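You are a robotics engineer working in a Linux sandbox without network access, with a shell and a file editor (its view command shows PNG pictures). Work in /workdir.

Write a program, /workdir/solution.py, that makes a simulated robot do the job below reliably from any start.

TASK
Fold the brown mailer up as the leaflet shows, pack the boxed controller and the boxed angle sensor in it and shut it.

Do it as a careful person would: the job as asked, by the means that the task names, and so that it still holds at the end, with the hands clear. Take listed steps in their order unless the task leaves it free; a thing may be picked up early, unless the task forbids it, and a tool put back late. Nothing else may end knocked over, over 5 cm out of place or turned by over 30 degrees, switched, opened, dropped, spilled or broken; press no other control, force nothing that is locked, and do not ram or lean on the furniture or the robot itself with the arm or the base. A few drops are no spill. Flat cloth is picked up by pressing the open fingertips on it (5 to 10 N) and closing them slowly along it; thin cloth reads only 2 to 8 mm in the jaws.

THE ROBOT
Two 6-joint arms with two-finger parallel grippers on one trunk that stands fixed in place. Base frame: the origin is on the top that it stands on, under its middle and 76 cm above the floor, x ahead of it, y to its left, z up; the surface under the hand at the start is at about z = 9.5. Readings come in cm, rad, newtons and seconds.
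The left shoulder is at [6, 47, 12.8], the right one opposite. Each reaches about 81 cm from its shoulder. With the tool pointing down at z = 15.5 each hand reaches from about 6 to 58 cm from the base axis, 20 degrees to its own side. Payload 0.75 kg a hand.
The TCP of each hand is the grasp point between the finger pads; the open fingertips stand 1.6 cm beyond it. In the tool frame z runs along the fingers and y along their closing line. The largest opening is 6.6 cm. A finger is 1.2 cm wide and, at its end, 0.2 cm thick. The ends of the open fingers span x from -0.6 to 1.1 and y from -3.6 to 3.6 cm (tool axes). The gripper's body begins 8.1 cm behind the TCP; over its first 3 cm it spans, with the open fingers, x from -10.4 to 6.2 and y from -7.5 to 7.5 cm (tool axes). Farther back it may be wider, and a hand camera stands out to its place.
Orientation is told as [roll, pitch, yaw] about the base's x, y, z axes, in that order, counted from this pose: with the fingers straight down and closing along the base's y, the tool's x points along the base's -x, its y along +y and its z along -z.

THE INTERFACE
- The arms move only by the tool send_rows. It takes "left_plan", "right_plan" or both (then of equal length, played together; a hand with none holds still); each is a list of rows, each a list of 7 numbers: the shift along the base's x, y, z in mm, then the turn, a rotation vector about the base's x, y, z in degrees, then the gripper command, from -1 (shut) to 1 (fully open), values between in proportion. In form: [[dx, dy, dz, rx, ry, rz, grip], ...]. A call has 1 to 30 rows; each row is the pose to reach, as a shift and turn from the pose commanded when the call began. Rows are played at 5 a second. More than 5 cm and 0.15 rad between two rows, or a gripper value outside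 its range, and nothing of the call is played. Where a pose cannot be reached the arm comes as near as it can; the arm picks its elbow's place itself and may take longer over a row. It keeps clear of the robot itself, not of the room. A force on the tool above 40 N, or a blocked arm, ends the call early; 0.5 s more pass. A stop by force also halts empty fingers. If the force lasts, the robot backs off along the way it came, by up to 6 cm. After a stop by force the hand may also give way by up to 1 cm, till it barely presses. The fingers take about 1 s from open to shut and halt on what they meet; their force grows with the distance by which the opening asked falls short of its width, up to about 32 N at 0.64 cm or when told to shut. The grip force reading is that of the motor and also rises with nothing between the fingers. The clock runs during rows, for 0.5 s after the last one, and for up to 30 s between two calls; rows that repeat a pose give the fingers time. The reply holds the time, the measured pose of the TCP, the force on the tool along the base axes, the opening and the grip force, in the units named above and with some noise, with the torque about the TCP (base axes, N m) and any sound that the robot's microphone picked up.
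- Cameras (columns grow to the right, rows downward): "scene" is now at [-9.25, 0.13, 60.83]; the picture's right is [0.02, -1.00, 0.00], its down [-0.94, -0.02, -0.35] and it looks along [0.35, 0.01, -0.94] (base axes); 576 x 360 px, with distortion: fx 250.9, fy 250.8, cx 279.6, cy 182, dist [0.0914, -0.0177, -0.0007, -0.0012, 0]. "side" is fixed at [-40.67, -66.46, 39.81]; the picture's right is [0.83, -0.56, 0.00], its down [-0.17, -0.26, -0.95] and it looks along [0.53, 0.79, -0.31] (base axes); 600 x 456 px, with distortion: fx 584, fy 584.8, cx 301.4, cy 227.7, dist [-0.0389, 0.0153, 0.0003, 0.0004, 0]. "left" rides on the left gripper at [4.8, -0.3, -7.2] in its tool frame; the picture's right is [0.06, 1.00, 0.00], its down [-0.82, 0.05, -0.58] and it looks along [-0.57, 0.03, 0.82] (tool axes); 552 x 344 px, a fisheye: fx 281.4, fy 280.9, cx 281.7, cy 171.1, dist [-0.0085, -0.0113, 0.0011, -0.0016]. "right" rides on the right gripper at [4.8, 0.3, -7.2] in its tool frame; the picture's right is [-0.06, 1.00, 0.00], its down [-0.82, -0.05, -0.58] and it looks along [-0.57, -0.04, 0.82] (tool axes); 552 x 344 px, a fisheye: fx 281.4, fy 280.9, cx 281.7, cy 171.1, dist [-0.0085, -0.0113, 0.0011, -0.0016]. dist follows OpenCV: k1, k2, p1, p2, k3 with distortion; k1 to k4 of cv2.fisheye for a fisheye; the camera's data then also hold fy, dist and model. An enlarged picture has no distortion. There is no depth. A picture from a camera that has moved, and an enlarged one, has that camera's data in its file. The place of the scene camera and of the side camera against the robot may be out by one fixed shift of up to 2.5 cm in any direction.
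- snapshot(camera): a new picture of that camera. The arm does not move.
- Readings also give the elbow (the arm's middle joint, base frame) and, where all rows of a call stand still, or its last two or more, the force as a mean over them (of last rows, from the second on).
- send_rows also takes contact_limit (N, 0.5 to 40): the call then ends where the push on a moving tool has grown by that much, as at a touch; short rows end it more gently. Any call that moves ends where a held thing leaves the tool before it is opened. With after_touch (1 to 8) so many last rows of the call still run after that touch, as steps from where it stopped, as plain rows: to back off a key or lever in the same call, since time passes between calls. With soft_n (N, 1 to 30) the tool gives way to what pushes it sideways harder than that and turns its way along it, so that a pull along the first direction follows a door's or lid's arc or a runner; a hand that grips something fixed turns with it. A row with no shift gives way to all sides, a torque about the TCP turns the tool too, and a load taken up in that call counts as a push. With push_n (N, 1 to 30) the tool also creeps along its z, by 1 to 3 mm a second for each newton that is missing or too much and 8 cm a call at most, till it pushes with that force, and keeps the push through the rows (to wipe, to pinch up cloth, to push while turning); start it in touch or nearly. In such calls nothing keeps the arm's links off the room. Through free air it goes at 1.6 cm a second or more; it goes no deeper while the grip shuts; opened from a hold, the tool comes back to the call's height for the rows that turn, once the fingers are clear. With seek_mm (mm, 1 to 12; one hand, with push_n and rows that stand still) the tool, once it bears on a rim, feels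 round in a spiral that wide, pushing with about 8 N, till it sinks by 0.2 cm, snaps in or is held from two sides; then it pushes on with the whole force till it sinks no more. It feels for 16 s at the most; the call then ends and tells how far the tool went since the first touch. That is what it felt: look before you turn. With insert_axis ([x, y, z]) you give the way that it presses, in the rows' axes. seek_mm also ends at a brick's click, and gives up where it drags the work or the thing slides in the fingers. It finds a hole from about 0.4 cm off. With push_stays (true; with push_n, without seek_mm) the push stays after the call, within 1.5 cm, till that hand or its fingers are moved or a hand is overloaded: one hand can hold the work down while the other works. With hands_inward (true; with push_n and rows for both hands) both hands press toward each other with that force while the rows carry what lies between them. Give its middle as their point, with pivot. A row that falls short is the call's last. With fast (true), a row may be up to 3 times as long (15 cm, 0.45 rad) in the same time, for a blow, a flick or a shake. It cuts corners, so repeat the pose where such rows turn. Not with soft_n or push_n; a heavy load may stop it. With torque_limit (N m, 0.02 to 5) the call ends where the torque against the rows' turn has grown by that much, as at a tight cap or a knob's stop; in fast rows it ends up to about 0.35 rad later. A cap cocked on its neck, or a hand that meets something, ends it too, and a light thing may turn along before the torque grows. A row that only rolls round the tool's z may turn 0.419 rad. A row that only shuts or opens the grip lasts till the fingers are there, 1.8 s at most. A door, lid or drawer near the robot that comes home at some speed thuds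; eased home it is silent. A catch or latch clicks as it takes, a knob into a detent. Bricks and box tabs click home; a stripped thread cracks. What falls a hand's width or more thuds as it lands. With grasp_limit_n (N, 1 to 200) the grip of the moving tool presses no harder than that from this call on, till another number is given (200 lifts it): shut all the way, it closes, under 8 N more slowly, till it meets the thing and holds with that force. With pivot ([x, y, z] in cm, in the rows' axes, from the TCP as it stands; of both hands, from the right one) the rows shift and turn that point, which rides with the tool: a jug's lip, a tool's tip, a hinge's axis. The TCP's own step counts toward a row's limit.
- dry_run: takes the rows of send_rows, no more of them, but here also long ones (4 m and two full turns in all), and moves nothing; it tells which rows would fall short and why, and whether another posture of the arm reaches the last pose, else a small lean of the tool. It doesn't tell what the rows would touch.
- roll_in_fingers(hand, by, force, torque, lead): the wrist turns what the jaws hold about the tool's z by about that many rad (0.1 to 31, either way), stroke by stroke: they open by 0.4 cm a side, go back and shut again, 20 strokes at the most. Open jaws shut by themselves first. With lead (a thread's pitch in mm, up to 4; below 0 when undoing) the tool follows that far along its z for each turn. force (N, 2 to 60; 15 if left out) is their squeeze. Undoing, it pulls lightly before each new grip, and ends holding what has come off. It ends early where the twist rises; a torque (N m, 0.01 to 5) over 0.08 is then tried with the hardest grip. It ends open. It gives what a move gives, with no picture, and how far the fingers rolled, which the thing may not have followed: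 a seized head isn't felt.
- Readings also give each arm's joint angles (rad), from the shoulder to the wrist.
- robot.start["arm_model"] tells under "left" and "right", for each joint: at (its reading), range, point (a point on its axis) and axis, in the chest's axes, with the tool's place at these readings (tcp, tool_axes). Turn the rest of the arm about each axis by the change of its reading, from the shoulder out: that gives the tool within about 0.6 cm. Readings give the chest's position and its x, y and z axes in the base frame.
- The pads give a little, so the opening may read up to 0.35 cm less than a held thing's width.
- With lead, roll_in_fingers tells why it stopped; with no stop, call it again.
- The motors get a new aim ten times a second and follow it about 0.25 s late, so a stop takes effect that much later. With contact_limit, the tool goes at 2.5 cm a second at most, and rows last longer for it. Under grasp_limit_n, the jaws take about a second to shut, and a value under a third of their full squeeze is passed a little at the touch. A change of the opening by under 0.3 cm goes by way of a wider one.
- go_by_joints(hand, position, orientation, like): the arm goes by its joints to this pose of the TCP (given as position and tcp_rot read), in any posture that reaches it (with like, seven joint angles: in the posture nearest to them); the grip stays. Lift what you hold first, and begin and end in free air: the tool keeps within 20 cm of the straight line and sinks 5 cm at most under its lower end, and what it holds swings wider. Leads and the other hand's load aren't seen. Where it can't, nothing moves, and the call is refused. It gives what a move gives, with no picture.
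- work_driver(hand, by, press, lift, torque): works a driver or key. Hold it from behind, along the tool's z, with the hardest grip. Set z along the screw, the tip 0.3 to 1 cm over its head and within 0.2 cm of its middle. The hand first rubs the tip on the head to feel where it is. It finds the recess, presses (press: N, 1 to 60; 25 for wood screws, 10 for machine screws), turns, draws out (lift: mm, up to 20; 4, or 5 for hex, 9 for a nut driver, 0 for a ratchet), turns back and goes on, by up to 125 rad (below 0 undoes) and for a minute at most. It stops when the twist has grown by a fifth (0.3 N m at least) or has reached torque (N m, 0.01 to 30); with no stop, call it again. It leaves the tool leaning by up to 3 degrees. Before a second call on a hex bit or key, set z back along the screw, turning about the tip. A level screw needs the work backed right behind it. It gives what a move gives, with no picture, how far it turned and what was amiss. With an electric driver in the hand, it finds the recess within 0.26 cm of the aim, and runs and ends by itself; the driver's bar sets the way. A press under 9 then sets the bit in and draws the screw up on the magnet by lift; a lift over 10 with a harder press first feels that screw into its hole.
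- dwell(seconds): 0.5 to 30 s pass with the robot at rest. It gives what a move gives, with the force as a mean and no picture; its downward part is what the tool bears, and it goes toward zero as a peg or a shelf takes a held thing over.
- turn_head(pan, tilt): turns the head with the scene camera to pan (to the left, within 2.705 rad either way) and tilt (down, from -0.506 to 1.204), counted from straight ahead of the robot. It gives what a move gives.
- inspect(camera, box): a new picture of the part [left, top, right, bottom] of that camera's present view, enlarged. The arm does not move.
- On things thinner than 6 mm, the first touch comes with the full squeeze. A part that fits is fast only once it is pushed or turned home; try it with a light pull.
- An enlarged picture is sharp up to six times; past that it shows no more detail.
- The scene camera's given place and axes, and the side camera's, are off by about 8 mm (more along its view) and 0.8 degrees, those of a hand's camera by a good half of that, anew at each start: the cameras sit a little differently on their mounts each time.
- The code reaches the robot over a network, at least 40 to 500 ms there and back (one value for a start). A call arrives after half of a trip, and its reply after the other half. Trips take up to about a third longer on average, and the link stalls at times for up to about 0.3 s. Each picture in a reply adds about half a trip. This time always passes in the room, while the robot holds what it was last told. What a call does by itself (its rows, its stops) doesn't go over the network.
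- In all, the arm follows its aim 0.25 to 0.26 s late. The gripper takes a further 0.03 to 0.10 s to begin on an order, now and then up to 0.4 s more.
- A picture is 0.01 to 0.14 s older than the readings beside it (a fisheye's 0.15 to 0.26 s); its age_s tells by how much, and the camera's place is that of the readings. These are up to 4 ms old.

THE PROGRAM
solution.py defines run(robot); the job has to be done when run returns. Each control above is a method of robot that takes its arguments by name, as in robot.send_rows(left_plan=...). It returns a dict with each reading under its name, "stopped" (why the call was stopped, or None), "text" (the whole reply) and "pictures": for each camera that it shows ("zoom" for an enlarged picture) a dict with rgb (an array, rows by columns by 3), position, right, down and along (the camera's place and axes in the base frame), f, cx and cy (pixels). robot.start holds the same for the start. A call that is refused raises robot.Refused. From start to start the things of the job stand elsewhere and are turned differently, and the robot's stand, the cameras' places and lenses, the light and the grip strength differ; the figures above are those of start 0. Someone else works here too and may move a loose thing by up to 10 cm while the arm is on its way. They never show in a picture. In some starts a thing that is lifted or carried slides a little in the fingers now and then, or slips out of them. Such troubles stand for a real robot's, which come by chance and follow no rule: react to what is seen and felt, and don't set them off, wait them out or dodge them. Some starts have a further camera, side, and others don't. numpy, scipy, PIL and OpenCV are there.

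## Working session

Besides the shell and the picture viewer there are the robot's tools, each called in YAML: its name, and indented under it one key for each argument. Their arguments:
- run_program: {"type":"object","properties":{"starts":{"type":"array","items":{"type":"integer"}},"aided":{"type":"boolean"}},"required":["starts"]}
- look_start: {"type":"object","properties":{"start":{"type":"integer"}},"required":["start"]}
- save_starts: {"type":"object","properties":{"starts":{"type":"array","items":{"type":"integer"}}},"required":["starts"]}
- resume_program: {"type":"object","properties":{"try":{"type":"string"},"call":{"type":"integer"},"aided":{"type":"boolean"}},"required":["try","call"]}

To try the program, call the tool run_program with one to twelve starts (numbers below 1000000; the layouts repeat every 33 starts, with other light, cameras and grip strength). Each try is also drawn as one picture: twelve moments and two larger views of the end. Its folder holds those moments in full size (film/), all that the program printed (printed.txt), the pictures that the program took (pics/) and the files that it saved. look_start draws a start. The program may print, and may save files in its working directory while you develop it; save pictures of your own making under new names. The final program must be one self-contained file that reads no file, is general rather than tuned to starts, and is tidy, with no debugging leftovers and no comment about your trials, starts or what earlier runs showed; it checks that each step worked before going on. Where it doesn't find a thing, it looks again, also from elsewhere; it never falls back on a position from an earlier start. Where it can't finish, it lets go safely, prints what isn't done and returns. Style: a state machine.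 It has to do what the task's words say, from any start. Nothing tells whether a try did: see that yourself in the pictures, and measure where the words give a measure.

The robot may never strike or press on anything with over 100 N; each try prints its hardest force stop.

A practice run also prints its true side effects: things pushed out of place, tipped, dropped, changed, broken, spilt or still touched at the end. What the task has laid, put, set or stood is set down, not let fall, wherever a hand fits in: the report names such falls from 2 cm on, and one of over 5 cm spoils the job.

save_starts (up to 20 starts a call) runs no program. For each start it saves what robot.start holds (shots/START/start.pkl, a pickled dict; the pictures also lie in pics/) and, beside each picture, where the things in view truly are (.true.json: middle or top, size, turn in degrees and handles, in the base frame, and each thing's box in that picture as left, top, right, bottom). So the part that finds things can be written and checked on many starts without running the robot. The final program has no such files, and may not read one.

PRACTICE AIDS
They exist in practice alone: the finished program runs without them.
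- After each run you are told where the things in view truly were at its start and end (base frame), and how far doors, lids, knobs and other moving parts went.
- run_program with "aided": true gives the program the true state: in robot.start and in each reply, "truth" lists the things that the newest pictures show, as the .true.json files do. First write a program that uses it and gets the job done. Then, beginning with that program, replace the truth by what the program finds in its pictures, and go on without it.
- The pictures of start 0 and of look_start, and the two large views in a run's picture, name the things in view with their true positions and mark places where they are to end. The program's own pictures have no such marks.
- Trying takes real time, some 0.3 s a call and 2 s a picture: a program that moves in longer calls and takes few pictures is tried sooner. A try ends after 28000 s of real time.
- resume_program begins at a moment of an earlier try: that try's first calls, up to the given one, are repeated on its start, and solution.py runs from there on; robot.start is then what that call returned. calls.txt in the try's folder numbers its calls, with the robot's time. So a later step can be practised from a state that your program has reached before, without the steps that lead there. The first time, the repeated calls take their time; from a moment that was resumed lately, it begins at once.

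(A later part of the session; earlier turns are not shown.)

```bash
cd /workdir && cat src/e_job.py src/z_run.py
```

```text
# ---------------------------------------------------------------- the job

HIGH = 24.0
SHUT = -0.7
PARKED = {'left': Pose(vec(19, 31, HIGH), tool_axes(-Z, -Y), OPEN), 'right': Pose(vec(14, -10, 22), tool_axes(-Z, X), OPEN)}
SURVEY = {'left': ((0, 0, -90), (-10, 35, 180), (-20, 35, 60), (0, 0, 0)), 'right': ((90, 10, 90), (100, 35, 0), (80, 35, 170))}


class Job:
    """The states of the job. Each is a method that does one step, checks it and gives the name of the next state."""

    def __init__(self, robot):
        self.robot = robot
        self.hands = Hands(robot)
        self.eyes = Eyes(robot, self.hands)
        self.mailer = None
        self.edge = None
        self.hold = None
        self.side = None

    def look(self, **how):
        self.mailer = self.eyes.look(self.mailer, **how)
        return self.mailer

    def rise(self, hand):
        self.hands.move(speed=3.5, **{hand: self.above(hand, self.hands[hand].aim)})

    def above(self, hand, pose):
        """The pose lifted clear of the mailer, and drawn toward the shoulder if it would else be out of reach."""
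        pose = pose.at_height(max(pose.tip[2], HIGH if hand == 'left' else 14))
        while np.linalg.norm(pose.back(21.6).tip - SHOULDER[hand]) > 58.5:
            pose = pose.shifted(0.5 * SIDES[hand] * -Y)
        return pose

    def park(self, *hands):
        for hand in hands:
            self.rise(hand)
        self.hands.travel(**{hand: PARKED[hand] for hand in hands})

    def wake(self):
        for hand in HANDS:
            self.hands.reset(hand)
        self.hands.move(speed=3.5, **{hand: self.hands[hand].aim.shifted(-7 * X + Z) for hand in HANDS})
        self.hands.travel(**PARKED)
        self.hands.take(self.robot.turn_head(pan=0.15, tilt=1.2))
        return 'survey'

    def survey(self):
        """Finds the flat blank, and uses it as the target by which to calibrate the cameras and the arms."""
        eyes = self.eyes
        eyes.scene_fix = (np.zeros(3), np.zeros(3))
        wide = eyes.wide()
        blank = search(Mailer((9, 19), -90), wide, 15, 180)
        close = eyes.close(np.array([blank.at(u, v) for u, v in ((22, 6), (22, -6), (-22, 6), (-22, -6), (0, 28), (0, -13))]))
        placed, _, agree, share = eyes.place_camera(blank, close, blank.origin, [np.zeros(3)])
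        if share < 0.7 or agree < 150:
            raise Failed('the flat blank is not to be found')
        shots, shifts, middle = [], {hand: [] for hand in HANDS}, blank.at(0, 4) * [1, 1, 0]
        for hand in HANDS:
            for toward, tilt, bulk in SURVEY[hand]:
                self.hands.travel(**{hand: self.viewpoint(hand, middle, tool_axes(slant(toward, tilt), level(bulk)))})
                arm, given = self.hands[hand], eyes.snapshot(hand)
                shift = mount_shift(given, *forward(hand, arm.joints))
                shifts[hand] += [] if shift is None else [shift]
                pose = arm.pose
                guess = eyes.mounted(hand, given, arm.joints, arm.zero, eyes.mount[hand])
                seen, covariance, agree, share = eyes.place_camera(blank, guess, pose.tip, [a * pose.axes[:, 2] for a in (0, -6, 6)])
                if share > 0.7 and agree > 70:
                    weight = np.linalg.cholesky(np.linalg.inv(covariance + np.diag([0.06] * 3 + [0.25] * 3) ** 2)).T
                    shots.append((hand, arm.joints, given, seen, pose.tip, weight))
            self.park(hand)
        if min(sum(shot[0] == hand for shot in shots) for hand in HANDS) < 2:
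            raise Failed('the hands did not get a good view of the blank')
        self.mailer = before = eyes.solve(blank, (close, placed), shots, shifts)
        if np.linalg.norm(self.look().origin - before.origin) > 0.4:
            raise Failed('the blank was moved meanwhile')
        self.edge = table_edge(eyes.wide())
        return 'bring_to_edge'

    def viewpoint(self, hand, target, axes):
        """A pose within reach from which the hand's camera looks at the target, or as near to it as may be."""
        sight = axes @ unit(vec(-0.45, 0, 0.9))
        tip = target + 13 * sight / sight[2]
        tip[:2] = np.clip(tip[:2], (-8, 14), (22, 28)) if hand == 'left' else np.clip(tip[:2], (12, -5), (17, 14))
        pose = Pose(tip, axes, OPEN)
        while np.linalg.norm(pose.back(21.6).tip - SHOULDER[hand]) > 57:
            pose = pose.shifted(-Y)
        return pose

    # ---- holding the mailer

    def approach(self, hand, pose):
        """Goes over the mailer to a pose beside or above it."""
        self.rise(hand)
        self.hands.travel(**{hand: self.above(hand, pose)})

    def wall_pose(self, hand, mailer, name, along, bulk, lean=0, depth=3.0):
        """The pose that holds a standing wall from above, `along` its top from the middle."""
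        axes, _ = mailer.frames()[name]
        if name == 'front wall':
            tip, down, run = mailer.on(name, along, -HALF_DEPTH - WALL + depth), axes[:, 1], axes[:, 0]
        else:
            s = SIDES[name.split()[0]]
            tip, down, run = mailer.on(name, s * (SIDE_HINGE + WALL - depth), along, 0.28), -s * axes[:, 0], axes[:, 1]
        return Pose(tip, tool_axes(cos(lean) * down + sin(lean) * run, bulk * run), SHUT)

    def take_hold(self, hand, name, along, bulk, lean=0):
        def pose():
            return self.wall_pose(hand, self.mailer, name, along, bulk, lean)

        self.approach(hand, pose().back(6).opened(3.6))
        self.look()
        self.hands.move(**{hand: [pose().back(6).opened(3.6), pose().opened(3.6)]})
        self.hands.move(hold=2, free=False, **{hand: pose()})
        self.note_hold(hand, name)

    def note_hold(self, hand, name):
        SHOW('hold', hand)
        if self.hands[hand].width < 0.12:
            raise Failed(f'the {hand} hand has not got the {name}')
        axes, origin = self.mailer.frames()[name]
        pose = self.hands[hand].aim
        self.hold = (hand, name, Pose((pose.tip - origin) @ axes, axes.T @ pose.axes, SHUT))

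    def holding(self, mailer):
        """Where the holding hand must be for the mailer to lie like this."""
        _, name, local = self.hold
        axes, origin = mailer.frames()[name]
        return Pose(origin + axes @ local.tip, axes @ local.axes, SHUT)

    def carry(self, path, speed=2.0):
        self.hands.move(speed=speed, free=False, **{self.hold[0]: [self.holding(mailer) for mailer in path]})
        self.mailer = path[-1]

    def slide(self, *stations):
        """Slides the held mailer through stations (x, y, yaw), turning it the way that the yaws count."""
        path, here = [], vec(*self.mailer.origin[:2], stations[0][2] + wrap(self.mailer.yaw - stations[0][2]))
        for station in map(np.array, stations):
            count = int(abs(station[2] - here[2]) / 5) + 1
            path += [self.mailer.placed(*(here + (station - here) * k / count), 0.15) for k in range(count + 1)]
            here = station
        self.carry(path + [self.mailer.placed(*here)])

    def let_go(self):
        hand = self.hold[0]
        pose = self.holding(self.mailer.placed(*self.mailer.origin[:2], self.mailer.yaw))
        self.hands.move(free=False, **{hand: [pose, pose.opened(0.6), pose.opened(1.6), pose.opened(2.8), pose.opened(2.8).back(5.5)]})
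        self.hold = None
        self.rise(hand)

    def press(self, hand, pose, depth):
        """Comes down on card that lies on the table until the arm gives by about that much."""
        arm = self.hands[hand]
        self.hands.move(**{hand: pose.shifted(1.2 * Z)})
        for _ in range(4):
            self.hands.move(speed=0.5, free=False, hold=1, **{hand: pose.shifted(-depth * Z)})
            SHOW('press', hand)
            if arm.pose.tip[2] - arm.aim.tip[2] > 0.55 * depth:
                return
            pose = pose.shifted(-0.15 * Z)
        raise Failed(f'the {hand} hand felt nothing under it')

    # ---- front and back wall

    def front_grip(self):
        return -3.0 if self.mailer.yaw > -90 else 3.0

    def way_to_edge(self):
        return vec(self.edge, 20, CARD / 2) - self.mailer.at(self.front_grip(), -6.4)

    def bring_to_edge(self):
        """Drags the blank under a fingertip until its front wall juts over the table's edge."""
        way = self.way_to_edge()
        if abs(way[0]) < 1.2 * abs(sin(self.mailer.yaw)) and abs(way[1]) < 3:
            return 'fold_front'
        axes = tool_axes(-Z, -Y)
        self.approach('left', Pose(self.mailer.at(0, 3.5, 0.1), axes, SHUT))
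        self.look()
        self.press('left', Pose(self.mailer.at(0, 3.5, 0.1), axes, SHUT), 0.4)
        way = self.way_to_edge()
        end = self.hands['left'].aim.shifted(way + 0.5 * unit(way))
        self.hands.move(speed=1.2, free=False, hold=1, left=end)
        SHOW('dragged', 'left')
        self.mailer = self.mailer.placed(*(self.mailer.origin + way)[:2], self.mailer.yaw)
        self.hands.move(free=False, left=end.shifted(-0.5 * unit(way) + 2 * Z))
        self.rise('left')
        self.look()
        return 'bring_to_edge'

    def fold_front(self):
        """Takes the overhanging front wall, creases it well past upright and swings the lid end over the edge."""
        u = self.front_grip()

        def grip():
            return self.wall_pose('left', self.mailer.folded({'front wall': 45}), 'front wall', u, 1, depth=2.6)

        def beside(v):
            return Pose(self.mailer.at(u, v, 0.2), grip().axes, OPEN)

        self.approach('left', beside(-10.8))
        self.look()
        if abs(self.way_to_edge()[0]) > 1.8:
            return 'bring_to_edge'
        self.hands.move(left=[beside(-10.8).shifted(6 * Z), beside(-10.8)])
        self.hands.move(speed=1, free=False, hold=3, left=[beside(-8), grip().opened(0.8), grip()])
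        self.mailer = self.mailer.folded({'front wall': 45})
        self.note_hold('left', 'front wall')
        self.crease_front(45, 90)
        self.look(loose={'front wall': 4}, held=True)
        self.note_hold('left', 'front wall')
        self.slide((3, 19.5, -90))
        self.crease_front(90, 140)
        SHOW('140', 'left')
        self.crease_front(140, 80)
        self.slide((3, 19.5, -90), (3, 19.5, 40), (min(11, self.edge + 22), 19, 80))
        self.crease_front(80, 74)
        self.let_go()
        self.look(loose={'front wall': 15})
        return 'fold_back'

    def crease_front(self, start, end):
        flat = self.mailer.placed(*self.mailer.origin[:2], self.mailer.yaw)
        self.carry([flat.folded({'front wall': angle}) for angle in np.linspace(start, end, int(abs(end - start) / 5) + 2)])

    def fold_back(self):
        """The right hand pins a side flap while the left one swings lid and back wall over and lets them return."""
        def pin():
            return Pose(self.mailer.at(-16, 1.5, 0.1), tool_axes(slant(120, 35), level(120)), 2.5).shifted(0.3 * Z)

        def under(angle):
            ahead = self.mailer.yaw - 90
            tip = self.mailer.folded({'back wall': angle}).on('tuck flap', -3, 24.2, -0.5)
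            return Pose(tip, tool_axes(slant(ahead, np.interp(angle, (70, 145), (45, 5))), level(ahead)), SHUT)

        self.approach('left', under(0).shifted(self.mailer.along(0, 4.5)))
        self.approach('right', pin())
        self.look()
        self.press('right', pin(), 0.9)
        outside = under(0).shifted(self.mailer.along(0, 4.5))
        self.hands.move(speed=3.5, left=[outside.shifted(4 * Z), outside.shifted(-2.3 * Z)])
        self.hands.move(speed=1.8, free=False, left=[under(angle) for angle in np.r_[-7:146:5]])
        SHOW('145')
        self.hands.move(speed=1.8, free=False, left=[under(angle) for angle in np.r_[140:49:-5]])
        self.hands.move(left=under(50).back(4))
        self.hands.move(free=False, right=pin().back(4))
        self.park('right')
        self.rise('left')
        self.mailer = self.mailer.folded({'back wall': 70})
        self.look(loose={'back wall': 15, 'lid': 6, 'tuck flap': 4})
        return 'turn_to_left_side'

    # ---- the side walls

    def turn_to_left_side(self):
        self.take_hold('left', 'front wall', -3, -1)
        self.slide((7.5, 18, 40), (7.5, 16.5, -8))
        self.let_go()
        self.side = 'left'
        return 'hold_for_side'

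    def hold_for_side(self):
        self.park('left')
        if self.side == 'left':
            self.take_hold('right', 'front wall', 4.5, 1, -12)
        else:
            self.take_hold('right', 'left outer wall', -1.5, -1, -8)
        self.bear_down()
        self.look(loose={'front wall': 5})
        return 'fold_ears'

    def bear_down(self):
        self.hands.move(speed=0.5, free=False, right=self.holding(self.mailer).shifted(-0.7 * Z))
        SHOW('bear', 'right')

    def ear_pose(self, wall, angle):
        s, k = SIDES[self.side], 1 if wall == 'back' else -1
        name = f'{self.side} {wall} ear'
        tip = self.mailer.folded({name: angle}).on(name, s * (EAR_HINGE + 3.2), k * (HALF_DEPTH + 3), -0.45)
        swing = np.interp(angle, (70, 160), (0, 42))
        toward = heading(self.mailer.along(-s * cos(swing), k * sin(swing)))
        bulk = np.cross(Z, level(toward)) * s
        return Pose(tip, tool_axes(slant(toward, np.interp(angle, (70, 160), (46, 36))), bulk), SHUT)

    def fold_ears(self):
        for wall in ('front', 'back'):
            start = self.ear_pose(wall, -32)
            if wall == 'front':
                self.approach('left', start.back(6))
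            self.hands.move(speed=3.5, left=[start.back(6), start])
            self.hands.move(speed=1.0, free=False, left=[self.ear_pose(wall, angle) for angle in np.r_[-20:161:15]])
            SHOW('ear')
            self.hands.move(speed=1.2, free=False, left=[self.ear_pose(wall, angle) for angle in np.r_[145:44:-20]] + [self.ear_pose(wall, 45).back(8)])
            self.mailer = self.mailer.folded({f'{self.side} {wall} ear': 78})
            self.look(loose={f'{self.side} {wall} ear': 20, f'{wall} wall': 5}, hands=['left'])
        return 'raise_side'

    def across(self, inner, outer):
        """The pose with its two fingertips at these points (u, w) of the side in hand."""
        s = SIDES[self.side]
        inner, outer = self.mailer.at(s * inner[0], 0, inner[1]), self.mailer.at(s * outer[0], 0, outer[1])
        fingers = np.cross(inner - outer, self.mailer.along(0, s))
        return Pose((inner + outer) / 2, tool_axes(fingers * -np.sign(fingers[2]), self.mailer.along(0, -1)), np.linalg.norm(inner - outer))

    def raise_side(self):
        """Lifts the mailer a little to get a finger under the side flap, and swings that flap upright."""
        def scoop(u, w):
            return self.across((u - OPEN * cos(45), w + OPEN * sin(45)), (u, w))

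        def arc(angle):
            return scoop(SIDE_HINGE + 11 * cos(angle) + 0.1 * sin(angle), 11 * sin(angle) - 0.1 * cos(angle))

        self.hands.move(speed=3.5, left=[scoop(25, 7), scoop(25, 0.9)])
        self.hands.move(speed=1, free=False, right=self.holding(self.mailer).shifted(4 * Z))
        self.hands.move(speed=1.5, free=False, left=[scoop(19.3, 0.9), scoop(19.1, 2.2)])
        self.hands.move(speed=1, free=False, right=self.holding(self.mailer).shifted(-0.7 * Z))
        self.hands.move(speed=1.5, free=False, left=[arc(angle) for angle in np.r_[15:96:8]])
        SHOW('up')
        self.hands.move(speed=2, free=False, left=[arc(angle) for angle in np.r_[85:34:-10]] + [arc(35).back(5)])
        self.mailer = self.mailer.folded({f'{self.side} outer wall': 47})
        self.look(loose={f'{self.side} outer wall': 20, f'{self.side} inner wall': 5}, hands=['left'])
        return 'roll_side'

    def roll_side(self):
        """One finger rolls the flap over the ears, the other backs the outer wall, and a squeeze locks the tab."""
        side, s = self.side, SIDES[self.side]

        def finger(outer, top, inner):
            fold = {f'{side} outer wall': outer, f'{side} wall top': top, f'{side} inner wall': inner}
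            local = (self.mailer.folded(fold).on(f'{side} inner wall', s * 18.4, 0, -0.2) - self.mailer.origin) @ self.mailer.axes
            return vec(s * local[0], local[2])

        def push(outer, top, inner, tilt, opening):
            point = finger(outer, top, inner)
            return self.across(point, point + opening * vec(cos(tilt), -sin(tilt)))

        def straddle(inner, height):
            return self.across(finger(90, 90, inner), (SIDE_HINGE + 0.15, height))

        start = push(25, 0, 0, 45, 0.3)
        self.hands.move(left=[start.shifted(self.mailer.along(s * 5, 0, 1.5)), start])
        path = [push(angle, 0, 0, 45, 0.3) for angle in (40, 55, 70, 82)]
        path += [push(92, 5, 5, 45, 1.5), push(92, 30, 6, 45, 3), push(92, 55, 7, 42, 4.5), push(92, 80, 8, 36, 5.6)]
        path += [straddle(10, 3.2), straddle(25, 3.2), straddle(40, 3.2), straddle(55, 3.1), straddle(70, 2.9), straddle(82, 2.8)]
        self.hands.heard = ''
        self.hands.move(speed=1, free=False, left=path)
        SHOW('rolled')
        self.mailer = self.mailer.folded({f'{side} {part}': 90 for part in ('outer wall', 'wall top', 'inner wall', 'front ear', 'back ear')})
        self.hands.move(speed=1, free=False, hold=3, left=self.wall_pose('left', self.mailer, f'{side} outer wall', 0, -1, depth=3.5))
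        SHOW('squeezed')
        self.let_go()
        self.park('right')
        self.note_hold('left', f'{side} outer wall')
        self.look(loose={'front wall': 10, 'back wall': 10}, held=True)
        return 'turn_to_right_side' if side == 'left' else 'turn_to_pack'

    def turn_to_right_side(self):
        self.slide((8, 17, 0), (8, 17, 100), (9.5, 14, 145))
        self.let_go()
        self.side = 'right'
        return 'hold_for_side'

    def turn_to_pack(self):
        self.slide((10, 16, 130), (12, 12, 0))
        self.let_go()
        return 'done'


def run(robot):
    job, state = Job(robot), 'wake'
    while state != 'done':
        state = getattr(job, state)()
```

```bash
cd /workdir && cat src/b_vision.py src/d_eyes.py
```

```text
# ---------------------------------------------------------------- pictures

DARK = np.log(85)


class View:
    """A picture with its camera's lens and place."""

    def __init__(self, picture):
        self.position = np.array(picture['position'], float)
        self.axes = Rotation.from_matrix(np.array([picture[k] for k in ('right', 'down', 'along')], float).T).as_matrix()
        self.focal = vec(picture['f'], picture.get('fy', picture['f']))
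        self.centre = vec(picture['cx'], picture['cy'])
        self.fisheye = picture.get('model') == 'fisheye'
        self.dist = np.array(picture.get('dist', np.zeros(5)), float)
        self.rgb = np.asarray(picture['rgb'])
        self.size = vec(*self.rgb.shape[1::-1])
        red, _, blue = np.moveaxis(np.log(cv2.GaussianBlur(self.rgb.astype(np.float32), (0, 0), 0.6) + 10), 2, 0)
        self.layers = np.dstack([red - blue, blue, red])

    def project(self, points):
        local = (points - self.position) @ self.axes
        k = self.dist
        if self.fisheye:
            radius = np.hypot(local[..., 0], local[..., 1]) + 1e-9
            angle = np.minimum(np.arctan2(radius, local[..., 2]), 1.4)
            flat = local[..., :2] * (angle * np.polyval([*k[::-1], 1], angle ** 2) / radius)[..., None]
        else:
            flat = local[..., :2] / np.maximum(local[..., 2:], 1e-3)
            x, y = flat[..., 0], flat[..., 1]
            r2 = np.minimum(x * x + y * y, 3)
            scale = np.polyval([k[4], k[1], k[0], 1], r2)
            flat = np.stack([x * scale + 2 * k[2] * x * y + k[3] * (r2 + 2 * x * x),
                             y * scale + 2 * k[3] * x * y + k[2] * (r2 + 2 * y * y)], -1)
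        return flat * self.focal + self.centre

    def inside(self, pixels, margin=2):
        return ((pixels > margin) & (pixels < self.size - 1 - margin)).all(-1)

    def sample(self, pixels):
        """Warmth (log red over blue), log blue and log red at a grid of pixels."""
        return cv2.remap(self.layers, pixels.astype(np.float32), None, cv2.INTER_LINEAR, borderMode=cv2.BORDER_REPLICATE)

    def moved(self, shift, rotation_vector, about=None):
        other = copy.copy(self)
        about = self.position if about is None else about
        rotation = turn(rotation_vector)
        other.position, other.axes = about + shift + rotation @ (self.position - about), rotation @ self.axes
        return other


def make_edges(spacing=0.35):
    """Points along the rim of each panel, with the rim's direction, its outward normal and whether it is a crease."""
    rows = []
    for index, (name, (parent, pivot, axis, outline)) in enumerate(PANELS.items()):
        corners = np.array(outline, float)
        hinges = [(vec(*p), vec(*a), np.array(o) @ vec(*a)) for n, (up, p, a, o) in PANELS.items() if up == name]
        for a, b in zip(corners, np.roll(corners, -1, 0)):
            tangent = unit(b - a)
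            normal = vec(tangent[1], -tangent[0])
            normal *= np.sign(normal @ (a - corners.mean(0)))
            if parent and abs(tangent @ axis) > 0.999 and abs((a - pivot) @ normal) < 1e-6:
                continue
            count = max(1, round(np.linalg.norm(b - a) / spacing))
            for t in (np.arange(count) + 0.5) / count:
                p = a + t * (b - a)
                crease = any(abs(tangent @ d) > 0.999 and abs((p - q) @ normal) < 1e-6 and span.min() < p @ d < span.max()
                             for q, d, span in hinges)
                if name != 'front wall' or abs(p[0]) > 1.3:
                    rows.append((index, *p, 0, *tangent, 0, *normal, 0, crease))
    rows = np.array(rows)
    return rows[:, 0].astype(int), rows[:, 1:4], rows[:, 4:7], rows[:, 7:10], rows[:, 10] > 0


def make_bounds():
    """For each panel, the lines that bound it, as rows (a, b, c) with a u + b v + c < 0 inside."""
    bounds = []
    for _, _, _, outline in PANELS.values():
        corners = np.array(outline, float)
        normals = unit(np.roll(corners, -1, 0) - corners) @ [[0, -1], [1, 0]]
        normals *= np.sign(((corners - corners.mean(0)) * normals).sum(1))[:, None]
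        bounds.append(np.c_[normals, -(normals * corners).sum(1)])
    return bounds


EDGE_PANEL, EDGE_POINT, EDGE_TANGENT, EDGE_NORMAL, EDGE_CREASE = make_edges()
BOUNDS = make_bounds()


def stacked_frames(mailer):
    frames = mailer.frames()
    return np.array([frames[n][0] for n in NAMES]), np.array([frames[n][1] for n in NAMES])


def apply(axes, vectors):
    return np.einsum('nij,nj->ni', axes, vectors)


def first_hit(frames, eye, points):
    """How far along each line from the eye (0) through a point (1) the first card lies; infinite if none does."""
    nearest = np.full(len(points), np.inf)
    for axes, origin, bounds in zip(*frames, BOUNDS):
        start, ray = (eye - origin) @ axes, (points - eye) @ axes
        t = -start[2] / np.where(abs(ray[:, 2]) < 1e-9, 1e-9, ray[:, 2])
        hit = ((start[:2] + t[:, None] * ray[:, :2]) @ bounds[:, :2].T + bounds[:, 2]).max(1) < 0.02
        nearest = np.where(hit & (t > 0) & (t < nearest), t, nearest)
    return nearest


class Outline:
    """The mailer's edges that a view should show, and where the picture has them."""

    def __init__(self, mailer, view, reach):
        frames = stacked_frames(mailer)
        axes = frames[0][EDGE_PANEL]
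        points = apply(axes, EDGE_POINT) + frames[1][EDGE_PANEL]
        tangent, normal = apply(axes, EDGE_TANGENT), apply(axes, EDGE_NORMAL)
        distance = np.linalg.norm(points - view.position, axis=1)
        ray = (points - view.position) / distance[:, None]
        across = unit(np.cross(ray, tangent))
        across *= np.where((across * normal).sum(1) < 0, -1, 1)[:, None]
        seen = (1 - first_hit(frames, view.position, points)) * distance < 0.3
        seen &= view.inside(view.project(points)) & (abs((ray * tangent).sum(1)) < 0.9)
        clear = np.ones(len(points), bool)
        for gap in (0.12, 0.3, 0.55):
            clear &= np.isinf(first_hit(frames, view.position, points + gap * across))
        keep = seen & clear
        self.panel = EDGE_PANEL[keep]
        face = np.sign((axes[:, :, 2] * across).sum(1))[:, None]
        self.local = (EDGE_POINT + face * CARD / 2 * Z)[keep]
        points = self.points(frames)
        pixels = view.project(points)
        step = (view.project(points + 0.05 * across[keep]) - pixels) / 0.05
        self.normal = unit(view.project(points + 0.05 * tangent[keep]) - pixels) @ [[0, -1], [1, 0]]
        self.normal *= np.sign((self.normal * step).sum(1))[:, None]
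        self.scale = (self.normal * step).sum(1)
        self.target, self.weight, self.plain = pixels, np.zeros(len(pixels)), np.zeros(len(pixels))
        if len(pixels):
            self.search(view, pixels, reach)

    def points(self, frames):
        return apply(frames[0][self.panel], self.local) + frames[1][self.panel]

    def search(self, view, pixels, reach):
        """Finds the step from warm card to a paler, greyer ground along each edge's normal."""
        pitch = np.maximum(0.6, 0.06 * self.scale)
        count = int(np.ceil((reach * self.scale / pitch).max())) + 6
        steps = np.arange(-count, count + 1)
        grid = pixels[:, None] + (pitch[:, None] * steps)[..., None] * self.normal[:, None]
        warmth, blue, red = np.moveaxis(view.sample(grid), 2, 0)

        def mean(values, first, last):
            return sum(np.roll(values, -k, 1) for k in range(first, last + 1)) / (last - first + 1)

        offset = pitch[:, None] * steps / self.scale[:, None]
        score = np.minimum(mean(warmth, -5, -2) - mean(warmth, 2, 5), 0.45)
        score *= (mean(blue, 2, 5) > mean(blue, -5, -2) - 0.15) & (abs(steps) < count - 5) & view.inside(grid, 4)
        slope = np.roll(blue - warmth, -1, 1) - np.roll(blue - warmth, 1, 1)
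        merit = (score > 0.22) * (score + 0.4 * np.clip(slope, 0, 0.6)) * np.maximum(0, 1 - 0.5 * (offset / reach) ** 2)
        rows, best = np.arange(len(pixels))[:, None], merit.argmax(1)[:, None]
        around = np.clip(best + np.arange(-2, 5), 0, 2 * count)
        rise = np.roll(np.exp(blue), -1, 1) - np.roll(np.exp(blue), 1, 1)
        pull = np.maximum(rise[rows, around], 1) ** 2
        found = (steps[around] * pull).sum(1) / pull.sum(1)
        self.target = pixels + (pitch * found)[:, None] * self.normal
        self.weight = (merit[rows, best][:, 0] > 0.15) * 1.0
        self.plain = np.maximum(self.weight, np.minimum(red[:, count - 5], red[:, count + 5]) > DARK)

    def misfit(self, frames, view):
        """How far (cm) each edge lies from where the picture has it."""
        return ((view.project(self.points(frames)) - self.target) * self.normal).sum(1) / self.scale


def fit(build, spread, reaches=(1.6, 1.0, 0.6, 0.4, 0.3, 0.3)):
    """Finds the changes x, expected within `spread`, for which the mailer and the views of build(x) agree best.

    Gives x, its covariance, the number of edge points that agree and their share of those in plain view."""
    spread = np.array(spread, float)
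    x = np.zeros(len(spread))
    for reach in reaches:
        mailer, views = build(x)
        outlines = [Outline(mailer, view, reach) for view in views]

        def misfit(x):
            mailer, views = build(x)
            frames = stacked_frames(mailer)
            return np.concatenate([o.misfit(frames, v) for o, v in zip(outlines, views)])

        error = misfit(x)
        slopes = np.array([(misfit(x + 0.01 * d) - error) / 0.01 for d in np.eye(len(x))]).T
        found = np.concatenate([o.weight for o in outlines])
        step = np.zeros(len(x))
        for width in (1.0, 0.5, 0.35, 0.25):
            weight = found / (1 + ((error + slopes @ step) / (width * reach)) ** 2) ** 2 / 0.15 ** 2
            normal = (slopes.T * weight) @ slopes + np.diag(spread ** -2)
            step = -np.linalg.solve(normal, (slopes.T * weight) @ error + x / spread ** 2)
        x = x + step
    agree = int((found * (abs(error + slopes @ step) < 0.12)).sum())
    return x, np.linalg.inv(normal), agree, agree / max(1, sum(o.plain.sum() for o in outlines))


def search(mailer, view, shift, swing):
    """The mailer, moved by up to `shift` and turned by up to `swing` to where it covers most card in a whole view."""
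    warmth, _, red = np.moveaxis(view.layers, 2, 0)
    warmth = warmth - np.median(warmth[red > DARK])
    card = np.where((warmth > 0.25) & (warmth < 1.1), 1, np.where(red > DARK, -1, 0)).astype(np.float32)
    card = cv2.GaussianBlur(card, (0, 0), 1.5)
    frames, outline = stacked_frames(mailer), ~EDGE_CREASE & (np.arange(len(EDGE_CREASE)) % 4 == 0)
    points = (apply(frames[0][EDGE_PANEL], EDGE_POINT - 0.9 * EDGE_NORMAL) + frames[1][EDGE_PANEL])[outline]
    steps = np.arange(-shift, shift + 0.1, 1.0)
    shifts = np.array([(x, y, 0) for x in steps for y in steps])
    best = (-np.inf,)
    for angle in np.arange(-swing, swing + 0.1, 5):
        pixels = view.project((points - mailer.origin) @ turn(angle * Z).T + mailer.origin + shifts[:, None])
        scores = cv2.remap(card, pixels.astype(np.float32), None, cv2.INTER_LINEAR).mean(1)
        best = max(best, (scores.max() - 1e-4 * abs(angle), angle, scores.argmax()))
    found = Mailer(mailer.origin + shifts[best[2]], mailer.yaw + best[1])
    return found.folded(mailer.fold)


def finger_outline():
    """Points and directions along the silhouette of the open fingertips, in the tool's axes."""
    lines = (((1.45, 4.6, -1), (0.92, 3.45, 1.64)), ((0.92, 3.3, 1.64), (-0.08, 3.3, 1.65)), ((-0.08, 3.3, 1.65), (-0.54, 3.3, -1)))
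    rows = [(vec(1, s, 1) * (vec(*a) + t * (vec(*b) - a)), s * vec(1, s, 1) * unit(vec(*b) - a))
            for s in (1, -1) for a, b in lines for t in np.linspace(0.15, 0.85, 9)]
    return np.array([r[0] for r in rows]), np.array([r[1] for r in rows])


def mount_shift(view, tcp, axes):
    """How far (tool axes) a hand's camera sits from its given place, told from its own fingers; None if unclear."""
    local, tangent = finger_outline()
    shift = np.zeros(3)

    def pixels(shift):
        return view.project(tcp + (local - shift) @ axes.T)

    for reach in (36, 24, 12, 6, 4):
        here = pixels(shift)
        normal = unit(pixels(shift - 0.05 * tangent) - here) @ [[0, 1], [-1, 0]]
        normal *= np.sign(normal[12, 0] * (view.centre[0] - here[12, 0]))
        steps = np.arange(-reach - 4, reach + 5)
        red = view.sample(here[:, None] + steps[:, None] * normal[:, None])[..., 2]
        rise = sum(np.roll(red, -k, 1) - np.roll(red, k, 1) for k in (1, 2, 3)) / 3
        merit = np.minimum(rise, 0.8) * (np.roll(red, 3, 1) < DARK + 0.2) * (abs(steps) <= reach) * (1 - 0.4 * (steps / reach) ** 2)
        rows, around = np.arange(len(here))[:, None], np.clip(merit.argmax(1)[:, None] + np.arange(-3, 4), 0, len(steps) - 1)
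        pull = np.maximum((np.roll(np.exp(red), -1, 1) - np.roll(np.exp(red), 1, 1))[rows, around], 1) ** 2
        offset, clear = (steps[around] * pull).sum(1) / pull.sum(1), merit.max(1) > 0.3

        def misfit(shift):
            return np.r_[clear * (((pixels(shift) - here) * normal).sum(1) - offset), shift / 0.4]

        shift = least_squares(misfit, shift, loss='cauchy', f_scale=reach / 4).x
    return shift if (clear & (abs(misfit(shift)[:-3]) < 2)).mean() > 0.75 else None


def table_edge(view):
    """The x of the table's near edge: the line along y at which the picture steps most to a brighter grey."""
    x, y = np.meshgrid(np.arange(-20, -2, 0.1), np.r_[-34:-8:0.5, 8:34:0.5])
    warmth, _, red = np.moveaxis(view.sample(view.project(np.stack([x, y, 0 * x], -1))), 2, 0)
    rise = abs(red[:, 8:] - red[:, :-8]) * (abs(warmth[:, 8:] - warmth[:, :-8]) < 0.15)
    return float(x[0, 4 + np.median(rise, 0).argmax()])

# ---------------------------------------------------------------- seeing and calibrating

JOINT_SPREAD = np.radians([1.6, 0.9, 0.9, 2.5, 2.0, 2.5])


class Eyes:
    """Takes pictures, corrects their cameras' places, and finds the mailer in them."""

    def __init__(self, robot, hands):
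        self.robot, self.hands = robot, hands
        self.scene = None
        self.scene_fix = (np.zeros(3), np.zeros(3))
        self.mount = {hand: np.zeros(6) for hand in HANDS}

    def snapshot(self, camera):
        return View(self.robot.snapshot(camera=camera)['pictures'][camera])

    def wide(self):
        self.scene = self.snapshot('scene')
        return self.scene.moved(*self.scene_fix)

    def close(self, points):
        """An enlarged part of the scene camera's view that holds these points."""
        pixels = self.scene.moved(*self.scene_fix).project(points)
        low, high = np.maximum(pixels.min(0) - 14, 0), np.minimum(pixels.max(0) + 14, self.scene.size)
        box = [int(v) for v in (*low, *high)]
        return View(self.robot.inspect(camera='scene', box=box)['pictures']['zoom']).moved(*self.scene_fix)

    def mounted(self, hand, view, joints, zero, mount):
        (tcp, axes), (true_tcp, true_axes) = forward(hand, joints), forward(hand, joints + zero)
        view = view.moved(axes @ mount[:3], axes @ mount[3:])
        return view.moved(true_tcp - tcp, turn_vector(true_axes @ axes.T), tcp)

    def from_hand(self, hand):
        arm = self.hands[hand]
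        return self.mounted(hand, self.snapshot(hand), arm.joints, arm.zero, self.mount[hand])

    def place_camera(self, mailer, view, pivot, starts):
        """Where a camera must be to see the flat blank as it does: the view, its covariance, and the agreement."""
        results = []
        for start in starts:
            first = view.moved(np.zeros(3), start, pivot)
            x, covariance, agree, share = fit(lambda x: (mailer, [first.moved(x[:3], x[3:], pivot)]),
                                              [1.2] * 3 + [4] * 3, (3, 2.2, 1.5, 1, 0.6, 0.4, 0.3))
            results.append((first.moved(x[:3], x[3:], pivot), covariance, agree, share))
        return max(results, key=lambda result: result[2])

    def solve(self, mailer, scene, shots, shifts):
        """Finds each arm's joint zeros and each camera's true place from pictures of the blank lying still."""
        given_scene, placed_scene = scene

        def unpack(x):
            return x[:3] * [1, 1, 0], x[2] * Z, {hand: x[3 + 12 * i:15 + 12 * i] for i, hand in enumerate(HANDS)}

        def difference(a, b, pivot):
            rotation = a.axes @ b.axes.T
            return np.r_[a.position + rotation @ (pivot - b.position) - pivot, turn_vector(rotation)]

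        def misfit(x):
            shift, spin, arms = unpack(x)
            terms = [difference(placed_scene.moved(shift, spin, mailer.origin), given_scene, given_scene.position)
                     / [1.2, 1.2, 1.2, 0.8, 0.8, 0.8]]
            for hand, own in arms.items():
                known = len(shifts[hand]) > 0
                terms += [own[:6] / JOINT_SPREAD, own[9:] / 0.45,
                          (own[6:9] - np.median(shifts[hand], 0)) / 0.07 if known else own[6:9] / 0.4]
            for hand, joints, given, placed, pivot, weight in shots:
                expected = self.mounted(hand, given, joints, arms[hand][:6], arms[hand][6:])
                terms.append(weight @ difference(placed.moved(shift, spin, mailer.origin), expected, pivot))
                terms.append((forward(hand, joints + arms[hand][:6])[0] - forward(hand, joints)[0]) / 0.8)
            return np.concatenate(terms)

        result = least_squares(misfit, np.zeros(27), loss='soft_l1', f_scale=2, x_scale='jac')
        shift, spin, arms = unpack(result.x)
        for hand, own in arms.items():
            self.hands[hand].calibrate(own[:6])
            self.mount[hand] = own[6:]
        fix = difference(placed_scene.moved(shift, spin, mailer.origin), given_scene, given_scene.position)
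        self.scene_fix = (fix[:3], fix[3:])
        return Mailer(mailer.origin + shift, mailer.yaw + spin[2])

    def refine(self, mailer, views, loose, held):
        names = [name for name in mailer.fold if name in loose or 'top' not in name]

        def build(x):
            trial = copy.copy(mailer)
            trial.origin, trial.axes = mailer.origin + x[:3], turn(x[3:6]) @ mailer.axes
            trial.fold = {**mailer.fold, **{name: mailer.fold[name] + d for name, d in zip(names, x[6:])}}
            return trial, views

        spread = [1.5, 1.5, 0.4 if held else 0.02, *[3 if held else 0.1] * 2, 8] + [loose.get(name, 1.5) for name in names]
        x, covariance, agree, share = fit(build, spread, (2.2, 1.6, 1.0, 0.6, 0.4, 0.3))
        found = build(x)[0]
        return found, agree, share

    def look(self, mailer, loose=None, hands=(), held=False):
        """The mailer as it now is, given how it was expected; `loose` tells by how much which folds may be off."""
        loose = loose or {}
        if not held:
            mailer = Mailer(mailer.origin, mailer.yaw).folded(mailer.fold)
        views = [self.from_hand(hand) for hand in hands]
        for attempt in range(2):
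            frames = stacked_frames(mailer)
            close = self.close(apply(frames[0][EDGE_PANEL], EDGE_POINT) + frames[1][EDGE_PANEL])
            found, agree, share = self.refine(mailer, views + [close], loose, held)
            if share > 0.6 and agree > 40:
                return found
            mailer = search(mailer, self.wide(), 14, 50)
        raise Failed('the mailer is not to be made out in the pictures')
```

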